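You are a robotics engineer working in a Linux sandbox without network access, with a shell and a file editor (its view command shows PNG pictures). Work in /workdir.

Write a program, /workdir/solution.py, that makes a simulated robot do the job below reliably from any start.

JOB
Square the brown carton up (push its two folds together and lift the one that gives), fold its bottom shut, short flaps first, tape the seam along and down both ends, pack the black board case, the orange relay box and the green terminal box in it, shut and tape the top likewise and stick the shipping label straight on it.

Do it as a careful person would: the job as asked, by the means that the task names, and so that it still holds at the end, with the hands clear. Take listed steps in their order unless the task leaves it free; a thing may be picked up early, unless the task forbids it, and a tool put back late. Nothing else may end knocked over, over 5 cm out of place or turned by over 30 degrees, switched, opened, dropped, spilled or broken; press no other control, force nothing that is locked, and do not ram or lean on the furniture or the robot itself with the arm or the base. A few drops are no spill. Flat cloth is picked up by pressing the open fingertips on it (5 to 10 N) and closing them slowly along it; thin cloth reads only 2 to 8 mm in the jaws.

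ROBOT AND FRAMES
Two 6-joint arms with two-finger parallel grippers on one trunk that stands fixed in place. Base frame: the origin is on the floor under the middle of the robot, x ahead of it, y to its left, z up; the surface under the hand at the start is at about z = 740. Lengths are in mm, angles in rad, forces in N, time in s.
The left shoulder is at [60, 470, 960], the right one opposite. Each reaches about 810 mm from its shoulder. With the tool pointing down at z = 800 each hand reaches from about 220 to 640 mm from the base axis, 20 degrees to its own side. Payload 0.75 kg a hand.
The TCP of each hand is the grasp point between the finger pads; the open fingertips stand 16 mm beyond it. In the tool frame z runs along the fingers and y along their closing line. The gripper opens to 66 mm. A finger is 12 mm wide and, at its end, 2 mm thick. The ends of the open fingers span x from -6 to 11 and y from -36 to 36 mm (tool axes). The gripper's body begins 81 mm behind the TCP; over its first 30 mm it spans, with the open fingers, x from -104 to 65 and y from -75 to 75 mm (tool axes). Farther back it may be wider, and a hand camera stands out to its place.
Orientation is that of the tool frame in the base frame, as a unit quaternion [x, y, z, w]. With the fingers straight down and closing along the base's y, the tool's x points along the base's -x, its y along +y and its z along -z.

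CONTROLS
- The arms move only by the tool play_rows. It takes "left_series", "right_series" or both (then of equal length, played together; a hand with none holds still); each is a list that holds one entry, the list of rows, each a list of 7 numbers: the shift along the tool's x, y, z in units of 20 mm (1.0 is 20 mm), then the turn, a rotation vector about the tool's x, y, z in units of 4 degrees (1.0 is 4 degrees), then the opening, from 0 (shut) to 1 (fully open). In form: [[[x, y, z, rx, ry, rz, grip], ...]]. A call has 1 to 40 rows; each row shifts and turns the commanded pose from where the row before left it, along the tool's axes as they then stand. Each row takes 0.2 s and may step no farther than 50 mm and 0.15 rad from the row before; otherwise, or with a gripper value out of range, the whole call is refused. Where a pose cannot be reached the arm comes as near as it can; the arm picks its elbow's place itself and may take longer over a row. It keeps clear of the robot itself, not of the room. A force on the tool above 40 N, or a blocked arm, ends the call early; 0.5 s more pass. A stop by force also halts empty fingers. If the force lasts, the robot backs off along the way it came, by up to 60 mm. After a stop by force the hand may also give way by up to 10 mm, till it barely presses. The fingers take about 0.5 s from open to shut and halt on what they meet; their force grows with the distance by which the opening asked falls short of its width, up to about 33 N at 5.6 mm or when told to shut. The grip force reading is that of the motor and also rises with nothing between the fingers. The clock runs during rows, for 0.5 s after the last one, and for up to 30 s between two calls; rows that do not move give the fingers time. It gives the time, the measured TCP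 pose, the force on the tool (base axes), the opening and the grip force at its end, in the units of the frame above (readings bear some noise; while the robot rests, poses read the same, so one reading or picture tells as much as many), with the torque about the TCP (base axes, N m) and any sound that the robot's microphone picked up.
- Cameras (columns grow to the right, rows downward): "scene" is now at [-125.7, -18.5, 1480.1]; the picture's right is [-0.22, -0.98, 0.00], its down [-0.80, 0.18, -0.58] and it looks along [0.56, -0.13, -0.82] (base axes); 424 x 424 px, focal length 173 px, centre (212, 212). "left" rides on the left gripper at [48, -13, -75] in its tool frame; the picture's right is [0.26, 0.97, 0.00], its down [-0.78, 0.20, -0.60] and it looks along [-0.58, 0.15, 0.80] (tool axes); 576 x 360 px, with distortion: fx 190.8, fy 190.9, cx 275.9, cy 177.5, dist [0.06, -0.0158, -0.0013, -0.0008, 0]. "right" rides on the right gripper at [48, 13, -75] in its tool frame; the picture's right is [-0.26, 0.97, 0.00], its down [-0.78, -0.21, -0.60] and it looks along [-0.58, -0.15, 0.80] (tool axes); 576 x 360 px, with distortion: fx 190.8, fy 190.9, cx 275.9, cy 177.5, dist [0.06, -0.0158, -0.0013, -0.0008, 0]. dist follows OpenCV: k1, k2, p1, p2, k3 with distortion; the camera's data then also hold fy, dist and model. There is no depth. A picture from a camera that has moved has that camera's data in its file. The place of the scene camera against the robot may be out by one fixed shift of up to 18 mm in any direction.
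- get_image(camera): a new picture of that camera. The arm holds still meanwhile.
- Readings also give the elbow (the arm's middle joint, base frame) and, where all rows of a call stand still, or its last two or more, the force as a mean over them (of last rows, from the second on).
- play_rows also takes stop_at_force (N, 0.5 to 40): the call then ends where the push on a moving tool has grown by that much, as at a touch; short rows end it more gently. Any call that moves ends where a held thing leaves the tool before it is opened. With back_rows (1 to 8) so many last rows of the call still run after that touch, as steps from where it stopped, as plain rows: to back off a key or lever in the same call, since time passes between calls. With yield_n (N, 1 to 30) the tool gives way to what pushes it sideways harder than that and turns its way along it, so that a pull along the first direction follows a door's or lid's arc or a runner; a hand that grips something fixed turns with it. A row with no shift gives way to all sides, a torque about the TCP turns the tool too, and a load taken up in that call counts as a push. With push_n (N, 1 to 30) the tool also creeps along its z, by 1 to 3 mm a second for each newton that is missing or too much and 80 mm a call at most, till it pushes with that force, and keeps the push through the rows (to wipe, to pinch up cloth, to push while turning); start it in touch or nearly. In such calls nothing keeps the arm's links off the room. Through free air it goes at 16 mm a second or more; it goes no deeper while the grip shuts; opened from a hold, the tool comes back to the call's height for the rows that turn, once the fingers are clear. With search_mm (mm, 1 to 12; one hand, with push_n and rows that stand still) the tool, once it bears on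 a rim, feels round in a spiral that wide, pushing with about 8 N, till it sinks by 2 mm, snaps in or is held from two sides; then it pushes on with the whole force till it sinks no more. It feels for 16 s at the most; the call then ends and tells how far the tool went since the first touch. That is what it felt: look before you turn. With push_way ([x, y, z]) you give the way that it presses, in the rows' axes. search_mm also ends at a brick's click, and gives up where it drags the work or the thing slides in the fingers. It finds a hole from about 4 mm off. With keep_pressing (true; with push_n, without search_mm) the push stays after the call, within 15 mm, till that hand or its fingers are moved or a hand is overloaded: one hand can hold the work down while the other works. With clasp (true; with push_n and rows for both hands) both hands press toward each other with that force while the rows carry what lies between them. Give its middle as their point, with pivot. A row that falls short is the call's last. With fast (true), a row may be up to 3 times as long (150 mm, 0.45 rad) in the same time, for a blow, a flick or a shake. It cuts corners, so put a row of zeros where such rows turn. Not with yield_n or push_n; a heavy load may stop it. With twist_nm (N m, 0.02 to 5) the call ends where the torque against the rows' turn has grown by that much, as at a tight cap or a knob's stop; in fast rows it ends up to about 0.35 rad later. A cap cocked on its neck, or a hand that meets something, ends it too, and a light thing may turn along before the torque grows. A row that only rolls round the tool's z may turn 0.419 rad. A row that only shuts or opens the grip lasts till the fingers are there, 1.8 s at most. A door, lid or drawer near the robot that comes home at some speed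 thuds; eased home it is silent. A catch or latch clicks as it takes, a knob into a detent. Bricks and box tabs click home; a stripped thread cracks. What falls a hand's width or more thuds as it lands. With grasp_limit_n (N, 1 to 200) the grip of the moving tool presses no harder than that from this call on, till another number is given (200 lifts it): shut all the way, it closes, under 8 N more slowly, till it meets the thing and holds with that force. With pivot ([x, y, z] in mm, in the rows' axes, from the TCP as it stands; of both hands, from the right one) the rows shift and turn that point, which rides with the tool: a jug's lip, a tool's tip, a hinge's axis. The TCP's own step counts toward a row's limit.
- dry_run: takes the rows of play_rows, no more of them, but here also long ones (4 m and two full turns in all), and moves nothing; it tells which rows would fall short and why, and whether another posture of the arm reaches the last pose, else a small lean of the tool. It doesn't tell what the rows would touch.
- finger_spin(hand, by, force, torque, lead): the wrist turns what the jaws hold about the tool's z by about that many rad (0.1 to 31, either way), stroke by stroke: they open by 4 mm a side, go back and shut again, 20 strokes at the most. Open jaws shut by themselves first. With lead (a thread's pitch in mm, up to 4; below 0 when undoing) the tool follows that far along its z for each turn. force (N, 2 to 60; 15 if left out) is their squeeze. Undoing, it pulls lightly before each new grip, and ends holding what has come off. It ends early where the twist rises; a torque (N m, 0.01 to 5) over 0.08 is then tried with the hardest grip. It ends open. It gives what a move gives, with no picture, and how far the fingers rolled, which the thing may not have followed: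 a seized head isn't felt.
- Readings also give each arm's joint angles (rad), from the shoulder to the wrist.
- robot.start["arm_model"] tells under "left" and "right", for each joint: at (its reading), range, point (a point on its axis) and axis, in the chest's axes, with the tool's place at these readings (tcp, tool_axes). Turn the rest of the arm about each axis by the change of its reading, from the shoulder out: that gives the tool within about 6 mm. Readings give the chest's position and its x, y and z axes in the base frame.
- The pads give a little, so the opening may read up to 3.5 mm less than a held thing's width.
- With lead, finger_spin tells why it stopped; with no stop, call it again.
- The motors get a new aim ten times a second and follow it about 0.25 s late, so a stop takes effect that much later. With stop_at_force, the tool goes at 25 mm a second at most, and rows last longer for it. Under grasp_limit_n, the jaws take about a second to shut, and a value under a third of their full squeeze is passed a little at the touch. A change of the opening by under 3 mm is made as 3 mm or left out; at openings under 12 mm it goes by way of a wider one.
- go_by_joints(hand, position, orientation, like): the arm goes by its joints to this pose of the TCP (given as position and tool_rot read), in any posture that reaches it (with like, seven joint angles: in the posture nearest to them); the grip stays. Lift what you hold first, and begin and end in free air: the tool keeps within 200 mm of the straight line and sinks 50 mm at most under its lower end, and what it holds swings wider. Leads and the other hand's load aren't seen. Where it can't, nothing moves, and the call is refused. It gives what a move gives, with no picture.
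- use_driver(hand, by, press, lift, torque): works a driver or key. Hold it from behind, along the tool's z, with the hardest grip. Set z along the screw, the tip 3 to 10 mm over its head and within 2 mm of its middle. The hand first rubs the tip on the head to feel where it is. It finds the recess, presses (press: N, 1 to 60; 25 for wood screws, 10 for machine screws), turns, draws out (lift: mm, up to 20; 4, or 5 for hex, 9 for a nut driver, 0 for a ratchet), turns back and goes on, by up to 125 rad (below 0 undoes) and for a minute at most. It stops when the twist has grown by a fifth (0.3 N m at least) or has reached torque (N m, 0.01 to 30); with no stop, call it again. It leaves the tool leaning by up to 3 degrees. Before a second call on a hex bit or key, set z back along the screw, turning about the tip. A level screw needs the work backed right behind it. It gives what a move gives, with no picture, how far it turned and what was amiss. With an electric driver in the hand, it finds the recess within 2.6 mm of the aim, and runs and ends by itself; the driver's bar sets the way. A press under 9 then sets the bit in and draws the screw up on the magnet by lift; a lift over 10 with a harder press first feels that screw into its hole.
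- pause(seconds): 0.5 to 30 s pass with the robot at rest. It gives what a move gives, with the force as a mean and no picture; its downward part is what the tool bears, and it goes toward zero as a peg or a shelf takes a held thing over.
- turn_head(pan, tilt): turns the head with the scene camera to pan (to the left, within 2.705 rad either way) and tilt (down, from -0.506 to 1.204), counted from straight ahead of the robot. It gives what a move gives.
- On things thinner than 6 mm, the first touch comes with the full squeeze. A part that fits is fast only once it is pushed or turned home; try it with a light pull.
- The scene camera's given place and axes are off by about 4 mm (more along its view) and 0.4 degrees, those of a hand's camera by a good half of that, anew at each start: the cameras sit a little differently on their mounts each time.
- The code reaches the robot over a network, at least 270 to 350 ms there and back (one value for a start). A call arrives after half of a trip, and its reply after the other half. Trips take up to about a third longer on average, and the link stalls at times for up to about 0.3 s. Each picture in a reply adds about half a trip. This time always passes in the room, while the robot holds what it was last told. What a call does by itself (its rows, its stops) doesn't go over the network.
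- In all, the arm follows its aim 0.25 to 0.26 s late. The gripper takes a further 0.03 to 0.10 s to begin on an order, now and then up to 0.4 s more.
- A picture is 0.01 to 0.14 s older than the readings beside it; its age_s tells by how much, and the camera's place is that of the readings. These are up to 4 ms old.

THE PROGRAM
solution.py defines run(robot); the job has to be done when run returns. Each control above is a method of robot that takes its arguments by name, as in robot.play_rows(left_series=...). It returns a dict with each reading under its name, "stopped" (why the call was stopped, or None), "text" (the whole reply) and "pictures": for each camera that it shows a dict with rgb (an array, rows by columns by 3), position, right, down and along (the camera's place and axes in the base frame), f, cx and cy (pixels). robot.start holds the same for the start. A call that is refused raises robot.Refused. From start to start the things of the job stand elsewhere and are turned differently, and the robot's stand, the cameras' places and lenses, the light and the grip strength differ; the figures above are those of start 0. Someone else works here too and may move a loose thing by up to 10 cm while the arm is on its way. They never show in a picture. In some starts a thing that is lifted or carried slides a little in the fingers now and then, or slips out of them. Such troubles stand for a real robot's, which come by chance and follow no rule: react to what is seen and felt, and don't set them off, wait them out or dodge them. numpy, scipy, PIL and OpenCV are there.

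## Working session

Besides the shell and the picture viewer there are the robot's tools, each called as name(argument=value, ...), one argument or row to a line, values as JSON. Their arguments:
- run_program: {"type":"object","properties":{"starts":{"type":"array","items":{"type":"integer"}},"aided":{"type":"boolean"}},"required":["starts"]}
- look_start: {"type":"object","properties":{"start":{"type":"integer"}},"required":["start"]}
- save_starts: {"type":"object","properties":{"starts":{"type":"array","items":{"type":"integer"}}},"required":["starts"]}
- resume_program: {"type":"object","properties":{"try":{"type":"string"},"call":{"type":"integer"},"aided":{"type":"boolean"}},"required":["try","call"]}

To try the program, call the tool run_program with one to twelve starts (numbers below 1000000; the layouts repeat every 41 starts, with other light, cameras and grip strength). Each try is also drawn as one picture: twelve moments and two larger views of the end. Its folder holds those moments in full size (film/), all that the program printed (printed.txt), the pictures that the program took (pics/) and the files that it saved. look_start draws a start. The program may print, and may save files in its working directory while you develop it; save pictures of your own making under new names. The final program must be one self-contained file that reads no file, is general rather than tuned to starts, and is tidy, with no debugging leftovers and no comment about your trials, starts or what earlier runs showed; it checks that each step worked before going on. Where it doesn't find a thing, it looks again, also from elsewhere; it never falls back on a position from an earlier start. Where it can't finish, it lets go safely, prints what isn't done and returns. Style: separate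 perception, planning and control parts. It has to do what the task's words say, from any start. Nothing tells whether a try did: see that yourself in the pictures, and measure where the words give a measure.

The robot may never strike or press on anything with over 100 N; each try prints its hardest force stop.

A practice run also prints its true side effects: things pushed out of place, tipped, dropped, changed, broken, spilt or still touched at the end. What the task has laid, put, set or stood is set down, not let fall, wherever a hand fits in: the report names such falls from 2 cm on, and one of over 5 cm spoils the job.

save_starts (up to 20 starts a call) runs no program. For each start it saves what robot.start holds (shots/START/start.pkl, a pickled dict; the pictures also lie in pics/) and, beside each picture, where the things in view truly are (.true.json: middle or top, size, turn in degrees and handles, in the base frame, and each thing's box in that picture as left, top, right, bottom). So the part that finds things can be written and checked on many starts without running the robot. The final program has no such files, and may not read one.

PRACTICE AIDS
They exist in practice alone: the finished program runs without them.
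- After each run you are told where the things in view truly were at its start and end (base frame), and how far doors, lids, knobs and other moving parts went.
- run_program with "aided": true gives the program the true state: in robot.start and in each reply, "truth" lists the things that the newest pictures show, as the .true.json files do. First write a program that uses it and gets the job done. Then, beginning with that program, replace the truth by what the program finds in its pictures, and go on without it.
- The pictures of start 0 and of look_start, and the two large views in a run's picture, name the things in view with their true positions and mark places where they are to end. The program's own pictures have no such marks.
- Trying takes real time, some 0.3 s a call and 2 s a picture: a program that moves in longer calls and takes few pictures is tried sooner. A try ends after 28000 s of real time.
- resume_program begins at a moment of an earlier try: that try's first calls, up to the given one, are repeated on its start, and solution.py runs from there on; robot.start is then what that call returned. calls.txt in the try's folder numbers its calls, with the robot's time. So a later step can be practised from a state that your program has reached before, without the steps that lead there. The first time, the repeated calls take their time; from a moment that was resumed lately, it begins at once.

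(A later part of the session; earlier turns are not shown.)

```bash
cd /workdir && cat src/moves.py
```

```text
# ---------------------------------------------------------------- planning: the moves of each step
# A plan is a list of stages, each the arguments of one Rig.move. A first stage is reached through free air.
NO_PUSH = np.zeros(3)
LEVEL = vec(1, 1, 0)
GUN_WEIGHT = 5.5 * Z
SLOTS = dict(zip(BOXES, ((-66, -22), (66, 22), (0, 0))))     # where along the carton a box goes, and the hand's lean there


def leaning(toward, degrees):
    """The tool's z when the hand leans that far from upright, toward a side."""
    return -np.cos(np.radians(degrees)) * Z - np.sin(np.radians(degrees)) * toward


def slanting(*leans):
    """The tool's z when the hand leans toward several sides at once, each a side and degrees."""
    return unit(-Z - sum(np.tan(np.radians(degrees)) * toward for toward, degrees in leans))


def fingertips(point, R, pressing=NO_PUSH):
    """The tool pose with the axes R whose fingertips, pressing that way, touch the point."""
    return Pose(point - R @ (vec(2, 0, 16) + vec(6, 2, 0) * np.tanh(4 * pressing @ R)), R)


def against(waypoints, down, share=1.0):
    """The pushes with which the other hand keeps the carton in place against those of the waypoints."""
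    return [-share * LEVEL * push - down * Z for _, push in waypoints]


def plan_squaring(carton, most):
    """Push the two folds together, lift the right one and fold it over to `most` degrees, so that it springs back to square."""
    base = resting(*carton.place)
    along, across = base.R[:, :2].T

    def stop(s, z, angle):
        return fingertips(base @ vec(s, 0, z), axes(leaning(-along, np.interp(angle, (40, 80), (25, 38))), x=-across))

    def fork(s, z):
        R = axes(leaning(along, 30), x=-across)
        return fingertips(base @ vec(s, 0, z), R).shifted(np.sign(R[2, 1]) * OPEN / 2 * R[:, 1])

    def fold(angle):
        return LENGTH / 2 + WIDTH * np.cos(np.radians(angle)), BOARD + WIDTH * np.sin(np.radians(angle))

    def stage(*angles, easing=None):
        left, right = [], []
        for angle, ease in zip(angles, easing or [1] * len(angles)):
            (s, z), shift = fold(angle), np.ptp(np.interp((carton.angle, angle), (15, 75), (0, 40)))
            force = ease * np.interp(angle, (8, 15, 25, 35, 45, 60, 85, 95), (18, 16, 12, 8, 6, 5, 5, 4))
            down = np.interp(angle, (75, 85, 95, 105, 115, 120), (0, 3, 5, 3, 2, 1)) * (easing is None)
            left.append((stop(shift - np.interp(angle, (30, 85, 115, 145), (112, 115, 215, 275)),
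                              np.interp(angle, (20, 60, 85, 115), (3, 5, 5, 135)), angle),
                         force * np.interp(angle, (75, 90), (1, 0)) * along))
            right.append((fork(s + shift, z), -force * base.R @ unit(vec(s + LENGTH / 2, 0, z)) - down * Z))
        return dict(left=None if easing else left, right=right, pace=10)

    s, z = fold(carton.angle)
    plan = [dict(left=(stop(-125, 70, carton.angle), 0), right=(fork(s + 20, z + 72), OPEN)),
            dict(left=stop(-122, 14, carton.angle), right=fork(s + 12, z + 12), pace=12),
            dict(left=stop(-120, 3, carton.angle), right=fork(s + 10, z + 0.5), pace=4, settle=True),
            dict(left=stop(-112, 3, carton.angle), right=fork(s, z + 0.5), pace=4), stage(carton.angle)]
    for angles in ((8,), (15,), (25,), (35, 45, 60), (75, 85, 95, 105, 115), np.linspace(120, most, 4)):
        if max(angles) > carton.angle:
            plan.append(stage(*(angle for angle in angles if angle > carton.angle)))
    plan.append(stage(*np.linspace(most - 8, most - 56, 5), easing=(0.75, 0.5, 0.25, 0, 0)) | dict(pace=8))
    return plan + [dict(left=stop(-220, 200, 90), right=fork(190, 190), pace=15)]


def plan_pinching(carton, along, lean, camera):
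    """The right hand takes the back flap by its faces, with its camera above (1) or below (-1)."""
    flap = carton.flap(BACK, carton.upper[BACK])
    z = flap.R @ vec(-np.sin(np.radians(lean)), -np.cos(np.radians(lean)), 0)
    tool = Pose(flap @ vec(along, FLAP - 17, 0) - 16 * z, axes(z, x=camera * flap.R[:, 1]))
    return [dict(right=(tool.shifted(30 * flap.R[:, 1]).backed(20), 30)), dict(right=tool, pace=8, settle=True),
            dict(right=0, rest=3, holds=BOARD)]


def standing_poses(carton, goal, shares, lift):
    """The carton's poses on its way from lying to standing on its open top flaps."""
    poses = [carton.pose.toward(goal.pose, share) for share in shares]
    for pose, tilt in zip(poses, np.radians(90 * np.array(shares))):
        pose.p[2] = BENCH + lift + BOTTOM_UP * np.sin(tilt) + (WIDTH / 2 + BOARD) * np.cos(tilt)
    return poses


def plan_standing(carton, goal):
    pinching = plan_pinching(carton, 25, 52, 1)
    grip = carton.pose.inv() @ pinching[1]["right"]

    def stage(shares, lift, pace):
        return dict(right=[pose @ grip for pose in standing_poses(carton, goal, shares, lift)], pace=pace)

    return pinching + [stage([0], 20, 6), stage(np.linspace(0.1, 0.5, 5), 20, 12), stage(np.linspace(0.6, 1, 5), 20, 12),
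                       stage([1], 3, 4) | dict(holds=BOARD)]


def plan_shifting(carton, tool, goal):
    """The right hand, at tool on the back flap, takes the standing carton to the goal."""
    end = goal.pose @ carton.pose.inv() @ tool
    lift = 15 * Z * (carton.stance == BOTTOM_UP)
    return [dict(right=[(tool.shifted(lift), NO_PUSH), end.shifted(lift), end], pace=8, turn=2, holds=BOARD)]


def on_flap(carton, side, fold, out, along, R, share=0.8, outside=1):
    """Fingertips on an upper flap, `out` from its crease, and the push that bends the crease that far."""
    flap = carton.flap(side, fold)
    pressing = outside * flap.R[:, 2]
    moment = share * (350 if side in (LEFT, RIGHT) else 520) * np.clip(outside * fold / 12, 0, 1)
    return fingertips(flap @ vec(along, out, -outside * BOARD / 2), R, pressing), moment / out * pressing


def from_end(carton, side, lean):
    outward = -carton.wall(side).R[:, 2]
    return axes(leaning(outward, lean), x=outward)


SHORT_FOLDS = (((0, 62, 1), (12, 62, 1), (30, 62, 1)), ((45, 60, 0.8), (60, 58, 0.8)), ((80, 52, 0.7), (97, 49, 0.6)))


def plan_left_flap(carton):
    """While the right hand holds the back flap, the left one straddles it, folds the left flap in and takes the hold over."""
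    carton = carton.but(place=place_of(carton.pose @ Pose((1.5 + WIDTH / 2 * np.cos(np.radians(carton.angle))) * X)), angle=90)

    def at(fold, out, share):
        return on_flap(carton, LEFT, fold, out, (WIDTH + BOARD) / 2, from_end(carton, LEFT, 48), share)

    ways = [[at(*fold) for fold in folds] for folds in SHORT_FOLDS]
    return ([dict(left=(at(-22, 62, 0)[0], 50))] + [dict(left=way, right=against(way, 4), pace=8) for way in ways]
            + [dict(left=0, rest=2, holds=BOARD), dict(right=(30, NO_PUSH), rest=1)])


def leaned_flap(carton, tool, fold):
    """Where a tool that pinches the upright back flap is when that has been folded so far."""
    return carton.flap(BACK, fold) @ carton.flap(BACK, 0).inv() @ tool


def plan_right_flap(carton, holder):
    """The right hand folds the right flap in; the left one, at holder, leans the back flap over both short ones."""
    def at(fold, out, share):
        return on_flap(carton, RIGHT, fold, out, np.interp(fold, (20, 70), (-15, 10)), from_end(carton, RIGHT, 45), share)

    ways = [[at(*fold) for fold in folds] for folds in SHORT_FOLDS]
    return ([dict(right=(at(-22, 62, 0)[0], 0))] + [dict(right=way, left=against(way, 7), pace=8) for way in ways]
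            + [dict(left=[(leaned_flap(carton, holder, fold), -7 * Z) for fold in (10, 20, 30, 38)], turn=3),
               dict(right=(ways[-1][-1][0].backed(90), NO_PUSH), pace=12)])


def plan_front_flap(carton, holder):
    """The right hand folds the front flap down and keeps it there; the left one lets go of the back flap."""
    outward, rightward = -carton.wall(FRONT).R[:, 2], carton.pose.R[:, 0]

    def at(fold, out, lean, share):
        z = slanting((outward, lean), (rightward, 40))
        return on_flap(carton, FRONT, fold, out, -35, axes(z, y=np.cross(z, rightward)), share)

    ready, released = at(-20, 62, 25, 0)[0], leaned_flap(carton, holder, -10)
    ways = [[at(*fold) for fold in folds] for folds in (((0, 62, 25, 1), (12, 62, 25, 1), (30, 62, 25, 1)),
                                                        ((45, 60, 22, 0.8), (60, 58, 18, 0.8)), ((75, 55, 12, 0.8), (90, 52, 8, 0.8)))]
    return ([dict(right=(ready.shifted(min(carton.upper[FRONT], 0) * (0.2 * Z - 1.3 * outward)), 0)), dict(right=ready, pace=8)]
            + [dict(right=way, left=against(way, 7), pace=8) for way in ways]
            + [dict(right=-15 * Z, left=(released, NO_PUSH)), dict(left=30, rest=1), dict(left=released.backed(80), pace=12)])


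def astride_seam(carton, fold):
    """The open left hand with one fingertip on the back flap; when that is down, the other is on the front flap."""
    flap, out = carton.flap(BACK, fold), np.interp(fold, (20, 45, 70, 90), (60, 55, 48, 42.6))
    R = from_end(carton, LEFT, 45)
    return (Pose(flap @ vec(-55, out, -BOARD / 2) - 34 * carton.pose.R[:, 1] - R @ vec(8, 0, 16), R),
            416 / out * np.clip((fold - 15) / 25, 0, 1) * flap.R[:, 2])


def plan_back_flap(carton):
    """The left hand folds the back flap down and holds both long flaps."""
    ready = astride_seam(carton, 5)[0]
    ways = [[astride_seam(carton, fold) for fold in folds] for folds in ((20, 35, 50), (65, 80, 90))]
    return ([dict(left=(ready.shifted(40 * Z), OPEN)), dict(left=ready, pace=10, settle=True)]
            + [dict(left=way, right=against(way, 15, 0.5), pace=8) for way in ways] + [dict(left=-22 * Z, right=-5 * Z)])


def plan_holding(carton):
    """The left hand presses both long flaps down, which have been folded before."""
    tool = astride_seam(carton, 90)[0]
    return [dict(left=(tool.shifted(85 * Z), OPEN)), dict(left=(tool.shifted(25 * Z), -12 * Z), pace=6),
            dict(left=(tool, -22 * Z), pace=6)]


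def plan_steadying(carton, across, force):
    """The shut left hand presses on the shut carton near a left corner."""
    R = axes(leaning(carton.pose.R @ rot(Z, -42 * (across > 0)) @ -X, 58 if across > 0 else 45), x=-Z)
    tool = fingertips(carton.top @ vec(-95, across, 0), R, -Z)
    return [dict(left=(tool.shifted(30 * Z), 0)), dict(left=tool, pace=6), dict(left=-force * Z)]


def gun_rolled(gun, roll, lift=0):
    """The gun rolled up on the edge of its side plate."""
    return gun.turned(rot(gun.R[:, 0], roll), gun @ vec(141, -62, 0)).shifted(lift * Z)


def plan_gun_grasp(gun, roll):
    tool = gun @ GUN_GRIP
    tool = tool.turned(rot(gun.R[:, 0], roll), tool.p).shifted(0.3 * (roll - 6) * Z)
    return [dict(right=(tool.backed(70), 42)), dict(right=tool.backed(8), pace=10, settle=True), dict(right=tool, pace=5),
            dict(right=0, rest=3, holds=22)]


def plan_gun_sliding(gun, goal, roll):
    grasp = plan_gun_grasp(gun, roll)
    end = goal @ gun.inv() @ grasp[2]["right"]
    return grasp + [dict(right=(end, 2 * Z), pace=8, turn=2, holds=22), dict(right=(42, NO_PUSH), rest=2),
                    dict(right=end.backed(70), pace=12)]


def gun_over(roller, way, pitch):
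    """The gun on edge with its roller at that point, going that way; its nose points back (0), down (90) or ahead (180)."""
    nose = leaning(way, 90 - pitch)
    R = np.column_stack([nose, np.cross(np.cross(Z, way), nose), np.cross(Z, way)])
    return Pose(roller - R @ ROLLER, R)


def roller_at(carton, grip, s, z, pitch, push=(0, 0), lead=0):
    """The waypoint for the roller s along the seam, leftward, and z above it; lead makes up for the grip's give."""
    way = -carton.pose.R[:, 0]
    tool = gun_over(carton.top.p + s * way + z * Z, way, pitch) @ grip
    return tool.turned(rot(np.cross(Z, way), -lead), tool.p), GUN_WEIGHT + push[0] * way + push[1] * Z


def gun_carrying(gun, carton, grip):
    """The waypoints between the gun's place and the carton's right end; the gun stays on edge, where it pivots least."""
    lifted = gun_rolled(gun, 60, 20) @ grip
    return [(lifted, GUN_WEIGHT), lifted.turned(rot(Z, -10), lifted.p).shifted(10 * Z),
            gun_over(vec(540, -600, BENCH + 100), rot(Z, 140) @ X, 25) @ grip, roller_at(carton, grip, -220, 10, 100)]


def plan_gun_lifting(gun, carton):
    return [dict(right=[(gun_rolled(gun, roll) @ GUN_GRIP, 3 * Z) for roll in (20, 30, 45, 60)], turn=4),
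            dict(right=gun_carrying(gun, carton, GUN_GRIP) + [roller_at(carton, GUN_GRIP, -165, -8, 142)], holds=22)]


def plan_gun_return(carton, grip, gun):
    """From above the carton to just over the gun's place."""
    return [dict(right=[roller_at(carton, grip, -150, 70, 95)] + gun_carrying(gun, carton, grip)[::-1], holds=22)]


def plan_gun_laying(gun, grip, roll):
    tool = gun @ grip
    tool = tool.turned(rot(gun.R[:, 0], roll), tool.p).shifted(0.7 * roll * Z)
    return [dict(right=(gun_rolled(gun, 60, 20) @ grip, GUN_WEIGHT), pace=10), dict(right=(gun_rolled(gun, 60) @ grip, 3 * Z), pace=5),
            dict(right=[gun_rolled(gun, angle) @ grip for angle in (45, 30, 20)] + [(tool, NO_PUSH)], turn=4),
            dict(right=42, rest=2), dict(right=tool.backed(70), pace=12)]


def rolling(carton, grip, hold, *strokes, resist=True):
    """Stages for strokes of the roller, while the left hand holds the carton down and, if it resists, against them."""
    ways = [[roller_at(carton, grip, *point) for point in stroke] for stroke in strokes]
    return [dict(right=way, left=against(way, hold, resist), pace=6, turn=3, holds=22) for way in ways]


def plan_taping_end(carton, grip, side):
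    """Roll the tape down an end, then take the roller off: up onto the top at the right end, away over the blade at the left."""
    way, pitch, hold = (-1, 142, 22) if side == RIGHT else (1, 28, 18)
    depth = 62 if carton.stance == BOTTOM_UP else 52

    def pressed(z, down=3.4):
        return 124 * way, z, pitch, (-8 * way, -down), -2 * way

    leaving = ([[(-136, 7 - depth, 142), (-136, 5, 125), (-128, 24, 110), (-104, 22, 98)]] if side == RIGHT else
               [[(135, 4 - depth, 40)], [(190, 2 - depth, 70), (240, 12 - depth, 88)]])
    return ([dict(right=roller_at(carton, grip, 138 * way, -9, pitch), pace=8, turn=3, settle=True)]
            + rolling(carton, grip, hold, [(127 * way, -9, pitch), pressed(-11, 2.4)], [pressed(-17), pressed(-35)], [pressed(-depth)])
            + rolling(carton, grip, hold, *leaving))


def plan_taping_seam(carton, grip, side):
    """Roll the tape along the right or the left half of the seam."""
    if side == RIGHT:
        return rolling(carton, grip, 22, [(-104, 22, 98)], [(-104, 13, 98, (0, -3), -1), (-104, 10, 98, (0, -11), -2)],
                       [(-90, 10, 104, (3, -11))], [(5, 10, 104, (3, -11))], resist=False)
    return rolling(carton, grip, 18, [(100, 10, 104, (3, -11))], [(102, 20, 100), (125, 20, 70), (136, 5, 40), (138, -9, 28)])


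def plan_gun_leaving(carton, grip):
    return [dict(right=[roller_at(carton, grip, 200, 50, 80), roller_at(carton, grip, 100, 70, 85)], holds=22)]


def turning_pose(carton, goal, share, lift):
    """The carton on its way over: the axes that it has when upright."""
    tilt, flip = np.radians(180 * share), Pose(R=rot(X, 180))
    pose = (carton.pose @ flip).toward(goal.pose @ flip, min(1, 2.5 * share)) @ Pose(R=rot(X, 180 * share))
    pose.p[2] = BENCH + lift + (BOTTOM_UP if share < 0.5 else UPRIGHT) * abs(np.cos(tilt)) + (WIDTH / 2 + BOARD) * np.sin(tilt)
    return pose


def plan_turning(carton, goal):
    """Clasp the carton by its ends, lift it and turn it over."""
    def stage(shares, lift, push=10, gap=0, opening=OPEN, **manner):
        for hand in HANDS:
            manner[hand] = []
            for share in shares:
                hold = turning_pose(carton, goal, share, lift) @ Pose(12 * Z, rot(X, 20 * (hand == "left")))
                inward, tilt = -SENSE[hand] * hold.R[:, 0], np.radians(14 * (2 * share - 1))
                R = axes(np.cos(tilt) * inward - np.sin(tilt) * hold.R[:, 2], x=-hold.R[:, 2])
                manner[hand].append((fingertips(hold.p - (LENGTH / 2 + BOARD + gap) * inward, R, inward), opening, push * inward))
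        return manner

    return ([stage([0], 25, 0, 30), stage([0], 0, 0, 15, settle=True), stage([0], 0, 0, pace=6), stage([0], 0), stage([0], 15, pace=6)]
            + [stage(shares, 15, pace=10, turn=3) for shares in np.linspace(0.05, 1, 20).reshape(4, 5)]
            + [stage([1], 1, pace=4), stage([1], 1, 0), stage([1], 25, 0, 30, pace=8), stage([1], 90, 0, 40)])


def plan_splaying(carton):
    """While the right hand holds the back flap, the left one bends the front flap out, which makes room for packing."""
    inward = carton.wall(FRONT).R[:, 2]
    R = axes(slanting((inward, 5), (-carton.pose.R[:, 0], 46)), x=-inward)

    def way(*folds):
        return [on_flap(carton, FRONT, fold, 62, 45, R, share, -1) for fold, share in folds]

    ready = way((0, 0))[0][0].shifted(18 * inward)
    ways = [way((0, 1), (-12, 1), (-24, 1)), way((-36, 1), (-48, 1)), way((-60, 1)), way((-50, 0.4), (-35, 0), (-15, 0))]
    return ([dict(left=(ready.shifted(40 * Z), 0)), dict(left=ready, pace=10)]
            + [dict(left=points, right=against(points, 6), pace=6) for points in ways]
            + [dict(left=ways[-1][-1][0].shifted(50 * Z), right=NO_PUSH)])


def box_grip(end, lean, camera, offset, height=10):
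    """The tool's pose on a box: leaning toward an end, its camera on that side (1) or the other, offset away from that end."""
    return fingertips(vec(-end * offset, 0, height), axes(leaning(end * X, lean), x=camera * end * X))


def packing_grip(box, end):
    return box_grip(end, 22, 1, box.size[0] / 2 - 16, 12)


def plan_picking(hand, box, pose, grip):
    tool = pose @ grip
    return [{hand: (tool.shifted(65 * Z), OPEN)}, {hand: tool.shifted(28 * Z), "pace": 10, "settle": True}, {hand: tool, "pace": 6},
            {hand: 0, "rest": 2, "holds": box.size[1]}, {hand: (tool.shifted(50 * Z), 1.5 * Z), "pace": 10, "holds": box.size[1]}]


def plan_placing(hand, box, pose, grip):
    tool = pose @ grip
    return [{hand: tool.shifted(50 * Z)}, {hand: tool.shifted(12 * Z), "pace": 10, "settle": True, "holds": box.size[1]},
            {hand: tool, "pace": 4}, {hand: (OPEN, NO_PUSH), "rest": 2}, {hand: tool.shifted(65 * Z)}]


def in_carton(carton, box, grip, x, lean, lift):
    """The pose of a box that lies across the carton, x along it and rolled by lean, with the fingers near the front wall."""
    end = np.sign(-grip.R[0, 2])
    pose = Pose((0, box.size[0] / 2 - 63, 0), rot(Z, 90 * end))
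    pose = pose.turned(rot(Y, -lean), pose @ grip @ vec(2, 0, 16))
    lowest = points_on(placed(pose, box.hull))[:, 2].min()
    return carton.pose @ pose.shifted(vec(x, 0, lift - lowest + SUNK + BOARD / 2 - HEIGHT / 2))


def plan_packing(carton, box, grip):
    (x, lean), width = SLOTS[box], box.size[1]
    above, inside, *down = (in_carton(carton, box, grip, share * x, tilt * lean, lift) @ grip
                            for share, tilt, lift in ((0, 0, 190), (0, 0, 45), (0.5, 0.8, 25), (1, 1, 10), (1, 1, 2)))
    return [dict(right=(above, 1.5 * Z)), dict(right=inside, pace=10, holds=width), dict(right=down[:2], pace=6, turn=3),
            dict(right=down[2], pace=4), dict(right=(width + 12, NO_PUSH), rest=3), dict(right=down[2].backed(28), pace=6),
            dict(right=[inside, above], pace=12)]


def label_grip(pitch, turn):
    """The tool's pose on the label's end, fingers above and below; the hand comes from turn degrees to the left."""
    R = rot(Y, pitch) @ rot(Z, -turn) @ axes(X, x=Y)
    return fingertips(vec(14 - LABEL.size[0] / 2, 0, 0), R)


def plan_label_taking(feeder, turn):
    label = feeder @ LABEL_ON_FEEDER
    tool, out = label @ label_grip(15, turn), -label.R[:, 0]
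    return [dict(left=(tool.backed(45), 24)), dict(left=tool.backed(20), pace=8, settle=True), dict(left=tool, pace=6),
            dict(left=0, rest=3), dict(left=tool.shifted(40 * out + 12 * Z), pace=5),
            dict(left=[tool.shifted(70 * out + 55 * Z), tool.shifted(70 * out + 110 * Z)], pace=8)]


def label_goal(carton):
    return carton.top @ Pose(30 * Y)


def over_label(label, s, z, opening, force=0):
    """The right hand's fingertips z above the laid label and s along it."""
    return fingertips(label @ vec(s, 0, z), axes(leaning(label.R[:, 0], 35), x=label.R[:, 0])), opening, -force * Z


def plan_label_laying(label, turn):
    """The left hand lays the label from its drooping end on; the right one holds it while the left one slips out."""
    def held(s, z, pitch):
        return (label @ label_grip(pitch, turn)).shifted(label.R @ vec(s, 0, z))

    return ([dict(left=held(14, 75, 15), right=over_label(label, 105, 55, 50))]
            + [dict(left=held(*point), pace=5) for point in ((13, 48, 15), (7, 30, 18), (2, 15, 21), (0, 3, 23))]
            + [dict(right=[over_label(label, 40, 20, 50), over_label(label, 40, 0, 50), over_label(label, 40, 0, 50, 6)], pace=6),
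               dict(right=[over_label(label, 40, 8, 50), over_label(label, 5, 12, 50), over_label(label, 5, 0, 50, 6)], pace=6),
               dict(left=(held(0, 9, 23), 12), rest=2), dict(left=held(0, 11, 23).shifted(-35 * label.R[:, 0]), pace=4),
               dict(left=held(-80, 60, 23)), dict(right=over_label(label, 5, 25, 50))])


def plan_label_pressing(label):
    """The right hand draws its fingertips over the whole label."""
    return [dict(right=[over_label(label, -52, 12, opening), over_label(label, -52, 0, opening, 6),
                        over_label(label, 52, 0, opening, 6), over_label(label, 52, 12, opening)], pace=8)
            for opening in (64, 36, 10)] + [dict(right=over_label(label, 80, 70, OPEN))]
```

```bash
cd /workdir && cat src/plan.py src/control.py
```

```text
# ---------------------------------------------------------------- planning: room for the arms
def block(low, high):
    low, high = np.array(low, float), np.array(high, float)
    return Pose((low + high) / 2), (high - low) / 2


def _grid(*ranges):
    return np.array(list(itertools.product(*(np.linspace(*r) for r in ranges))))


BENCH_BLOCK = block((200, -1500, 600), (1100, 600, BENCH))
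PLATE_BLOCK = block((-200, -640, 770), (180, 640, 835))
FINGER_POINTS = np.vstack([_grid((-back, fore, 2), (0, thick, 2), (z, z, 1)) for z, back, fore, thick in
                           ((16, 4, 8, 2), (-4, 11, 15, 8), (-24, 18, 22, 14), (-45, 25, 30, 20), (-68, 25, 28, 24))])
PALM_POINTS = np.vstack([_grid((-20, 20, 2), (-75, 75, 7), (-81, -105, 2)), _grid((45, 68, 2), (-28, 28, 3), (-72, -95, 2)),
                         _grid((-104, -40, 3), (-25, 25, 2), (-90, -150, 3)), _grid((-32, 32, 2), (-32, 32, 2), (-130, -220, 4))])
CAMERA = {hand: Pose((48, 13 * s, -75), axes(vec(-0.58, -0.15 * s, 0.8), x=vec(-0.26 * s, 0.97, 0)))
          for hand, s in SENSE.items()}


def hand_points(opening, fingers=True):
    """Points on the hand's skin, in the tool frame."""
    finger = FINGER_POINTS + opening / 2 * Y
    return np.vstack([PALM_POINTS, finger, finger * vec(1, -1, 1)]) if fingers else PALM_POINTS


def arm_points(hand, q, skin):
    """Points on the hand, given in the tool frame, and along the forearm; and the girth of each."""
    elbow, wrist, tool = arm_chain(hand, q)
    forearm = elbow + np.linspace(0, 1, 7)[:, None] * (wrist - elbow)
    return np.vstack([tool @ skin, forearm]), np.r_[np.zeros(len(skin)), np.full(7, 38.0)]


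def distances(points, blocks):
    """How far each point is from each block; below zero inside it."""
    R, p, half = (np.array(part) for part in zip(*((pose.R, pose.p, half) for pose, half in blocks)))
    beyond = np.abs((points[None] - p[:, None]) @ R) - half[:, None]
    return np.linalg.norm(np.maximum(beyond, 0), axis=2) + np.minimum(beyond.max(2), 0)


def arm_blocks(hand, q):
    """Blocks that hold a whole arm."""
    elbow, wrist, tool = arm_chain(hand, q)
    blocks = [(tool @ pose, half) for pose, half in (block((-25, -58, -81), (30, 58, 16)), block((-20, -75, -105), (68, 75, -72)),
                                                     block((-104, -32, -225), (32, 32, -90)))]
    for a, b in ((SHOULDER[hand], elbow), (elbow, wrist)):
        blocks.append((Pose((a + b) / 2, axes(b - a, x=vec(0.6, 0.7, 0.1))), vec(38, 38, np.linalg.norm(b - a) / 2 + 20)))
    return blocks


def clearances(hand, q, skin, blocks):
    points, girth = arm_points(hand, q, skin)
    return (distances(points, blocks) - girth).min(1)


def clearance(hand, q, skin, blocks):
    return clearances(hand, q, skin, blocks).min()


def find_route(hand, start, end, skin, blocks, margin=25.0):
    """Joint angles to go through from start to end, clear of the blocks; nearer only close to either end."""
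    if OLD_ROUTE(): near = [min(margin, clearance(hand, q, skin, blocks) - 3) for q in (start, end)]
    else: near = [clearances(hand, q, skin, blocks) - 3 for q in (start, end)]
    ends = [tool_pose(hand, q).p for q in (start, end)]

    def clear(a, b):
        count = int(np.abs((b - a) * JOINT_PACE).max() * 1.5) + 2
        for t in np.random.default_rng(0).permutation(np.linspace(0, 1, count)):
            q = a + t * (b - a)
            place = tool_pose(hand, q).p
            need = np.minimum(margin, np.minimum(*(least + 0.1 * np.linalg.norm(place - p) for least, p in zip(near, ends))))
            if (clearances(hand, q, skin, blocks) < need).any():
                return False
        return True

    if clear(start, end):
        return [end]
    random = np.random.default_rng(1)

    def nearby(q):
        for _ in range(30):
            pose = tool_pose(hand, q + random.normal(size=6) * random.uniform(0, 0.3)).backed(random.uniform(0, 100))
            via = solve_arm(hand, pose.shifted(random.uniform(0, 200) * Z), q)
            if joint_room(via) > 0.1:
                return via
        return q

    cost = lambda way: sum(np.linalg.norm((b - a) * JOINT_PACE) for a, b in zip([start] + way, way))
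    ways = [[nearby(start + random.uniform() * (end - start)), end] for _ in range(80)]
    ways += [[nearby(start), nearby(end), end] for _ in range(300)]
    for way in sorted(ways, key=cost):
        if all(clear(a, b) for a, b in zip([start] + way, way)):
            return way
    raise Trouble("no clear way for the %s arm" % hand)


def usable(q, room=0.1):
    return joint_room(q) > room and q[4] > room + 0.05


def posture(hand, pose):
    """The joint angles for a pose with the wrist bent the usual way, or None."""
    q = solve_arm(hand, pose)
    if q is not None and q[4] < 0:
        q[3:] = wrap(q[3] + np.pi, 2 * np.pi), -q[4], wrap(q[5] + np.pi, 2 * np.pi)
    return q


def finger_blocks(tool, opening=OPEN):
    return [(tool @ Pose((2, side * (opening / 2 + 12), -36)), vec(22, 12, 52)) for side in (-1, 1)]


def in_sight(hand, tool, points, opening=OPEN):
    """Which points a hand's camera sees past its own fingers."""
    camera = tool @ CAMERA[hand]
    c = camera.inv() @ points
    framed = (np.abs(c[:, 0]) < 1.2 * c[:, 2]) & (np.abs(c[:, 1]) < 0.8 * c[:, 2])
    return framed & ~rays_hit(finger_blocks(tool, opening), camera.p, points, 1)


def calibration_postures(hand, start, blank, obstacles, count=8):
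    """Postures from which the flat carton tells most about the joints' zeros and the camera's mount."""
    rim = blank @ np.array([(s, v, 5) for s in np.linspace(-110, 260, 7) for v in (-124, 124)]
                           + [(s, v, 5) for s in (-110, 260) for v in (-80, -27, 27, 80)])
    across = np.array([blank.R[:, 1]] * 14 + [blank.R[:, 0]] * 8)
    random, options = np.random.default_rng(2), []
    for _ in range(6000):
        eye = blank @ vec(75, 0, 0) + random.uniform((-220, -300, 170), (150, 420, 380))
        sight = blank @ vec(75, 0, 0) + random.normal(size=3) * vec(50, 50, 0) - eye
        tool = Pose(eye, axes(sight, x=random.normal(size=3))) @ CAMERA[hand].inv()
        q = posture(hand, tool)
        if not usable(q, 0.25) or abs(q[3]) > 2 or abs(q[5]) > 2.5:
            continue
        seen = in_sight(hand, tool, rim)
        if seen.sum() < 13 or clearance(hand, q, hand_points(OPEN), obstacles) < 50:
            continue

        def bearings(x):
            c = (tool_pose(hand, q + x[:6] * ZERO_SPREAD) @ CAMERA[hand] @ small_pose(x[6:] * MOUNT_SPREAD)).inv() @ (
                rim[seen] + np.array([0 * across[seen], across[seen]]))
            return 190 * c[..., :2] / c[..., 2:]

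        at, beside = bearings(np.zeros(12))
        normal = (beside - at) / np.linalg.norm(beside - at, axis=1)[:, None]
        slopes = np.column_stack([((bearings(1e-3 * e)[0] - at) * normal).sum(1) for e in np.eye(12)]) / 1e-3
        options.append((q, slopes.T @ slopes))
        if len(options) == 150:
            break
    if len(options) < count:
        raise Trouble("the %s hand cannot look at the carton" % hand)
    information, chosen = np.eye(12), []
    for _ in range(count):
        q, gain = options.pop(int(np.argmax([np.linalg.slogdet(information + gain)[1] for _, gain in options])))
        information = information + gain
        chosen.append(q)
    tour = [start]
    while chosen:
        tour.append(chosen.pop(int(np.argmin([np.abs((q - tour[-1]) * JOINT_PACE).max() for q in chosen]))))
    return tour[1:]


def follow(hand, poses, first=None):
    """Joint angles along a list of poses, for each way of holding the wrist, and the room (rad) that each leaves."""
    fine = [poses[0]] + [a.toward(b, share) for a, b in zip(poses, poses[1:])
                         for count in [int(max(a.gap(b)[0] / 40, a.gap(b)[1] / 8)) + 1]
                         for share in np.arange(1, count + 1) / count]
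    options = []
    for near in [first] if first is not None else (vec(0, 0, 0, 0, 1, 0), vec(0, 0, 0, np.pi, -1, np.pi)):
        path = [solve_arm(hand, fine[0], near)]
        if path[0] is not None and first is None:
            if path[0][4] * near[4] < 0:
                path[0][3:] = path[0][3] + np.pi, -path[0][4], path[0][5] + np.pi
            path[0][[3, 5]] = wrap(path[0][[3, 5]], 2 * np.pi)
        for pose in fine[1:]:
            if path[-1] is not None:
                path.append(solve_arm(hand, pose, path[-1]))
        room = min(map(joint_room, path))
        if room > 0:
            room = min(room, min(abs(q[4]) for q in path) - 0.1)
        options.append((room, path))
    return max(options, key=lambda option: option[0])


def viewpoint(hand, start, points, eye, blocks, opening=OPEN, skin=None):
    """A posture, clear of the blocks, whose camera shows the points from near that eye; None if there is none."""
    random, best = np.random.default_rng(3), (np.inf, None)
    skin = hand_points(opening) if skin is None else skin
    for spread in np.linspace(0, 110, 1500):
        offset = random.normal(size=3) * spread
        sight = unit(points.mean(0) - eye - offset) + random.normal(size=3) * 0.25
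        tool = Pose(eye + offset, axes(sight, x=random.normal(size=3))) @ CAMERA[hand].inv()
        q = posture(hand, tool)
        if not usable(q, 0.15):
            continue
        cost = np.linalg.norm(offset) + 2 * np.abs((q - start) * JOINT_PACE).max()
        if cost < best[0]:
            cost += 400 * (1 - in_sight(hand, tool, points, opening).mean())
            if cost < best[0] and clearance(hand, q, skin, blocks) > 30:
                best = (cost, q)
    return best[1]
# ---------------------------------------------------------------- control
OPEN = 66.0                                    # the gripper's widest opening
SAG = np.radians(vec(0, 0.15, 0.125, 0.42, 0.1, 0))         # rad a joint gives per N m of the arm's weight
DRAG = np.radians(vec(0.09, 0.15, 0.35, 0.18, 0.2, 0.22))   # rad a joint trails its aim, by friction
LOAD_DRAG = np.radians(vec(0, 0.088, 0, 0, 0, 0))           # and that much more per N m
GIVE = np.radians(vec(0.75, 0.22, 0.14, 0.55, 0.3, 0))      # rad a joint gives per N m of a push
JOINT_PACE = vec(16, 16, 14, 9, 9, 8)                       # rows per rad
STRAIGHT = 0.2                                              # rad within which the wrist counts as straight


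class Trouble(Exception):
    """A step did not work."""


class Arm:
    """One arm: where it truly is, and what must be commanded to bring it to a true pose."""

    def __init__(self, hand, reading):
        self.hand = hand
        self.zero = np.zeros(6)        # true joint angles less the read ones
        self.mount = Pose()            # the hand camera's true pose in the frame given for it
        self.trim = np.zeros(6)        # learnt rest of the tracking error
        self.heading = np.zeros(6)     # the way each joint last went
        self.push = np.zeros(3)        # the force that the fingertips are to push with
        self.read(reading)
        self.opening = min(OPEN, self.gap)
        self.goal = self.q
        self.aim = Pose(self.pose_read.p + vec(1, 0, 7.5), axes(-Z, x=self.pose_read.R[:, 0]))

    def read(self, reading):
        self.q_read = np.delete(np.array(reading[self.hand + "_joint angles"], float), 2)
        self.pose_read = Pose(reading[self.hand + "_position"],
                              Rotation.from_quat(reading[self.hand + "_tool_rot"]).as_matrix())
        self.gap = reading[self.hand + "_finger_gap"]
        self.force = np.array(reading[self.hand + "_wrist_force"], float)

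    def calibrate(self, zero, mount):
        self.goal = self.goal + zero - self.zero
        self.zero, self.mount = zero, mount

    @property
    def q(self):
        return self.q_read + self.zero

    @property
    def pose(self):
        return tool_pose(self.hand, self.q)

    @property
    def target(self):
        return tool_pose(self.hand, self.goal)

    def command(self, q, push):
        """Take q as the next goal, pushing with that force there, and give the pose to command for it."""
        self.heading = np.clip(self.heading + (q - self.goal) / np.radians(0.15), -1, 1)
        self.goal, self.push = q, push
        torques = weight_torques(self.hand, q)
        lead = (DRAG + LOAD_DRAG * np.abs(torques)) * self.heading - SAG * torques - self.trim
        lead += GIVE * joint_torques(self.hand, q, [(5, self.target @ (12 * Z), push)])
        return tool_pose(self.hand, q - self.zero + lead)

    def learn(self):
        """Take the present miss into the trim, so that the next command makes it good."""
        miss = self.q - self.goal
        large = np.abs(miss) > np.radians(0.07)
        self.trim = np.clip(self.trim + miss * large, -0.06, 0.06)
        self.heading = np.where(large, -np.sign(miss), self.heading)

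    def resume(self):
        """After a stop the robot aims where it stands."""
        self.aim, self.goal = self.pose_read, self.q
        self.heading, self.push = np.zeros(6), np.zeros(3)


class Rig:
    """The robot: both arms and the cameras."""

    def __init__(self, robot):
        self.robot = robot
        self.arms = {hand: Arm(hand, robot.start) for hand in HANDS}
        self.left, self.right = self.arms["left"], self.arms["right"]

    def call(self, name, **arguments):
        reply = getattr(self.robot, name)(**arguments)
        if "left_position" in reply:
            for arm in self.arms.values():
                arm.read(reply)
        return reply

    def play(self, paths, rest=0, ease=True, **options):
        """Run equally long lists of (joint angles, opening, push), a row each. Gives False if stopped on the way."""
        aims = {hand: [(self.arms[hand].command(q, push), opening) for q, opening, push in path]
                for hand, path in paths.items()}
        rows = {hand: [] for hand in paths}
        steps = list(zip(*aims.values()))
        for step in steps:
            gaps = [self.arms[hand].aim.gap(pose) for hand, (pose, _) in zip(aims, step)]
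            size = max(max(mm / 48, degrees / 8.2) for mm, degrees in gaps)
            shares = [1 / left for left in range(int(size) + 1, 0, -1)]
            if ease and step is steps[-1] and size > 0.03:
                shares[-1:] = [0.55, 0.67, 1]
            for hand, (pose, opening) in zip(aims, step):
                arm = self.arms[hand]
                for share in shares:
                    via = arm.aim.toward(pose, share)
                    shift = arm.aim.inv() @ via
                    rows[hand].append(np.r_[shift.p / 20, rotvec(shift.R) / np.radians(4), opening / OPEN].tolist())
                    arm.aim, arm.opening = via, opening
        for hand in rows:
            rows[hand] += [[0.0] * 6 + [self.arms[hand].opening / OPEN]] * rest
        for first in range(0, len(rows[hand]), 40):
            reply = self.call("play_rows", **{hand + "_series": [rows[hand][first:first + 40]] for hand in rows},
                              **options)
            if reply["stopped"] or "short by" in reply["text"]:
                for hand in rows:
                    self.arms[hand].resume()
                return False
        return True

    def move(self, left=None, right=None, pace=20, turn=5, rest=0, **options):
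        """Go in straight lines through waypoints, at most pace mm and turn degrees a row.

        A waypoint is a pose, an opening, a force to push with, or a tuple of these; what it leaves out stays."""
        ways = {hand: way if isinstance(way, list) else [way]
                for hand, way in zip(HANDS, (left, right)) if way is not None}
        now = {hand: (self.arms[hand].goal, self.arms[hand].opening, self.arms[hand].push) for hand in ways}
        paths = {hand: [] for hand in ways}
        for i in range(max(map(len, ways.values()))):
            ends, size = {}, 0
            for hand, way in ways.items():
                q, opening, push = now[hand]
                start = pose = tool_pose(hand, q)
                point = way[min(i, len(way) - 1)]
                for item in point if isinstance(point, tuple) else (point,):
                    if isinstance(item, Pose):
                        pose = item
                    elif np.ndim(item):
                        push = item
                    else:
                        opening = float(np.clip(item, 0, OPEN))
                mm, degrees = start.gap(pose)
                size = max(size, mm / pace, degrees / turn, np.linalg.norm(push - now[hand][2]) / 3)
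                ends[hand] = (start, pose, opening, push)
            count = int(size - 1e-3) + 1
            for hand, (start, pose, opening, push) in ends.items():
                q, _, before = now[hand]
                for share in np.arange(1, count + 1) / count:
                    q = solve_arm(hand, start.toward(pose, share), q)
                    if joint_room(q) < 0:
                        raise Trouble("the %s arm cannot reach %s" % (hand, pose.p.round()))
                    paths[hand].append((q, opening, before + share * (push - before)))
                now[hand] = paths[hand][-1]
        return self.play(paths, rest, **options)

    def swing(self, left=None, right=None, rest=0):
        """Go by the joints through lists of joint angles."""
        paths = {}
        for hand, way in zip(HANDS, (left, right)):
            if way is not None:
                arm, paths[hand] = self.arms[hand], []
                for a, b in zip([arm.goal] + way, way):
                    count = int(np.abs((b - a) * JOINT_PACE).max()) + 1
                    paths[hand] += [(a + (b - a) * k / count, arm.opening, np.zeros(3)) for k in range(1, count + 1)]
        length = max(map(len, paths.values()))
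        return self.play({hand: path + path[-1:] * (length - len(path)) for hand, path in paths.items()}, rest)

    def cross(self, hand, way):
        """Go by the joints through a list of joint angles; past a straight wrist, which rows cannot pass, by go_by_joints."""
        arm, ahead = self.arms[hand], []
        for a, b in zip([arm.goal] + way, way):
            bends = vec(a[4], b[4]) - arm.zero[4]
            if bends.max() > -STRAIGHT and bends.min() < STRAIGHT:
                enter, leave = np.sort(np.clip((vec(-STRAIGHT, STRAIGHT) - bends[0]) / (bends[1] - bends[0] + 1e-9), 0, 1))
                ahead += [a + enter * (b - a)] * int(enter > 0)
                if ahead and not self.swing(**{hand: ahead}):
                    return False
                q = a + leave * (b - a)
                arm.aim = arm.command(q, np.zeros(3))
                self.call("go_by_joints", hand=hand, position=arm.aim.p.tolist(), like=np.insert(q - arm.zero, 2, 0).tolist(),
                          orientation=Rotation.from_matrix(arm.aim.R).as_quat().tolist())
                ahead = [b] * int(leave < 1)
            else:
                ahead.append(b)
        return not ahead or self.swing(**{hand: ahead})

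    def settle(self, *hands, within=1.5):
        """Make good what the soft joints fall short of the goal; only in free air."""
        for _ in range(3):
            gaps = {hand: self.arms[hand].pose.gap(self.arms[hand].target) for hand in hands}
            off = [self.arms[hand] for hand, (mm, degrees) in gaps.items() if mm > within or degrees > within / 2]
            if not off:
                break
            for arm in off:
                arm.learn()
            self.play({arm.hand: [(arm.goal, arm.opening, arm.push)] for arm in off})

    def look(self, camera):
        picture = self.call("get_image", camera=camera)["pictures"][camera]
        return View(picture, self.arms.get(camera))
```

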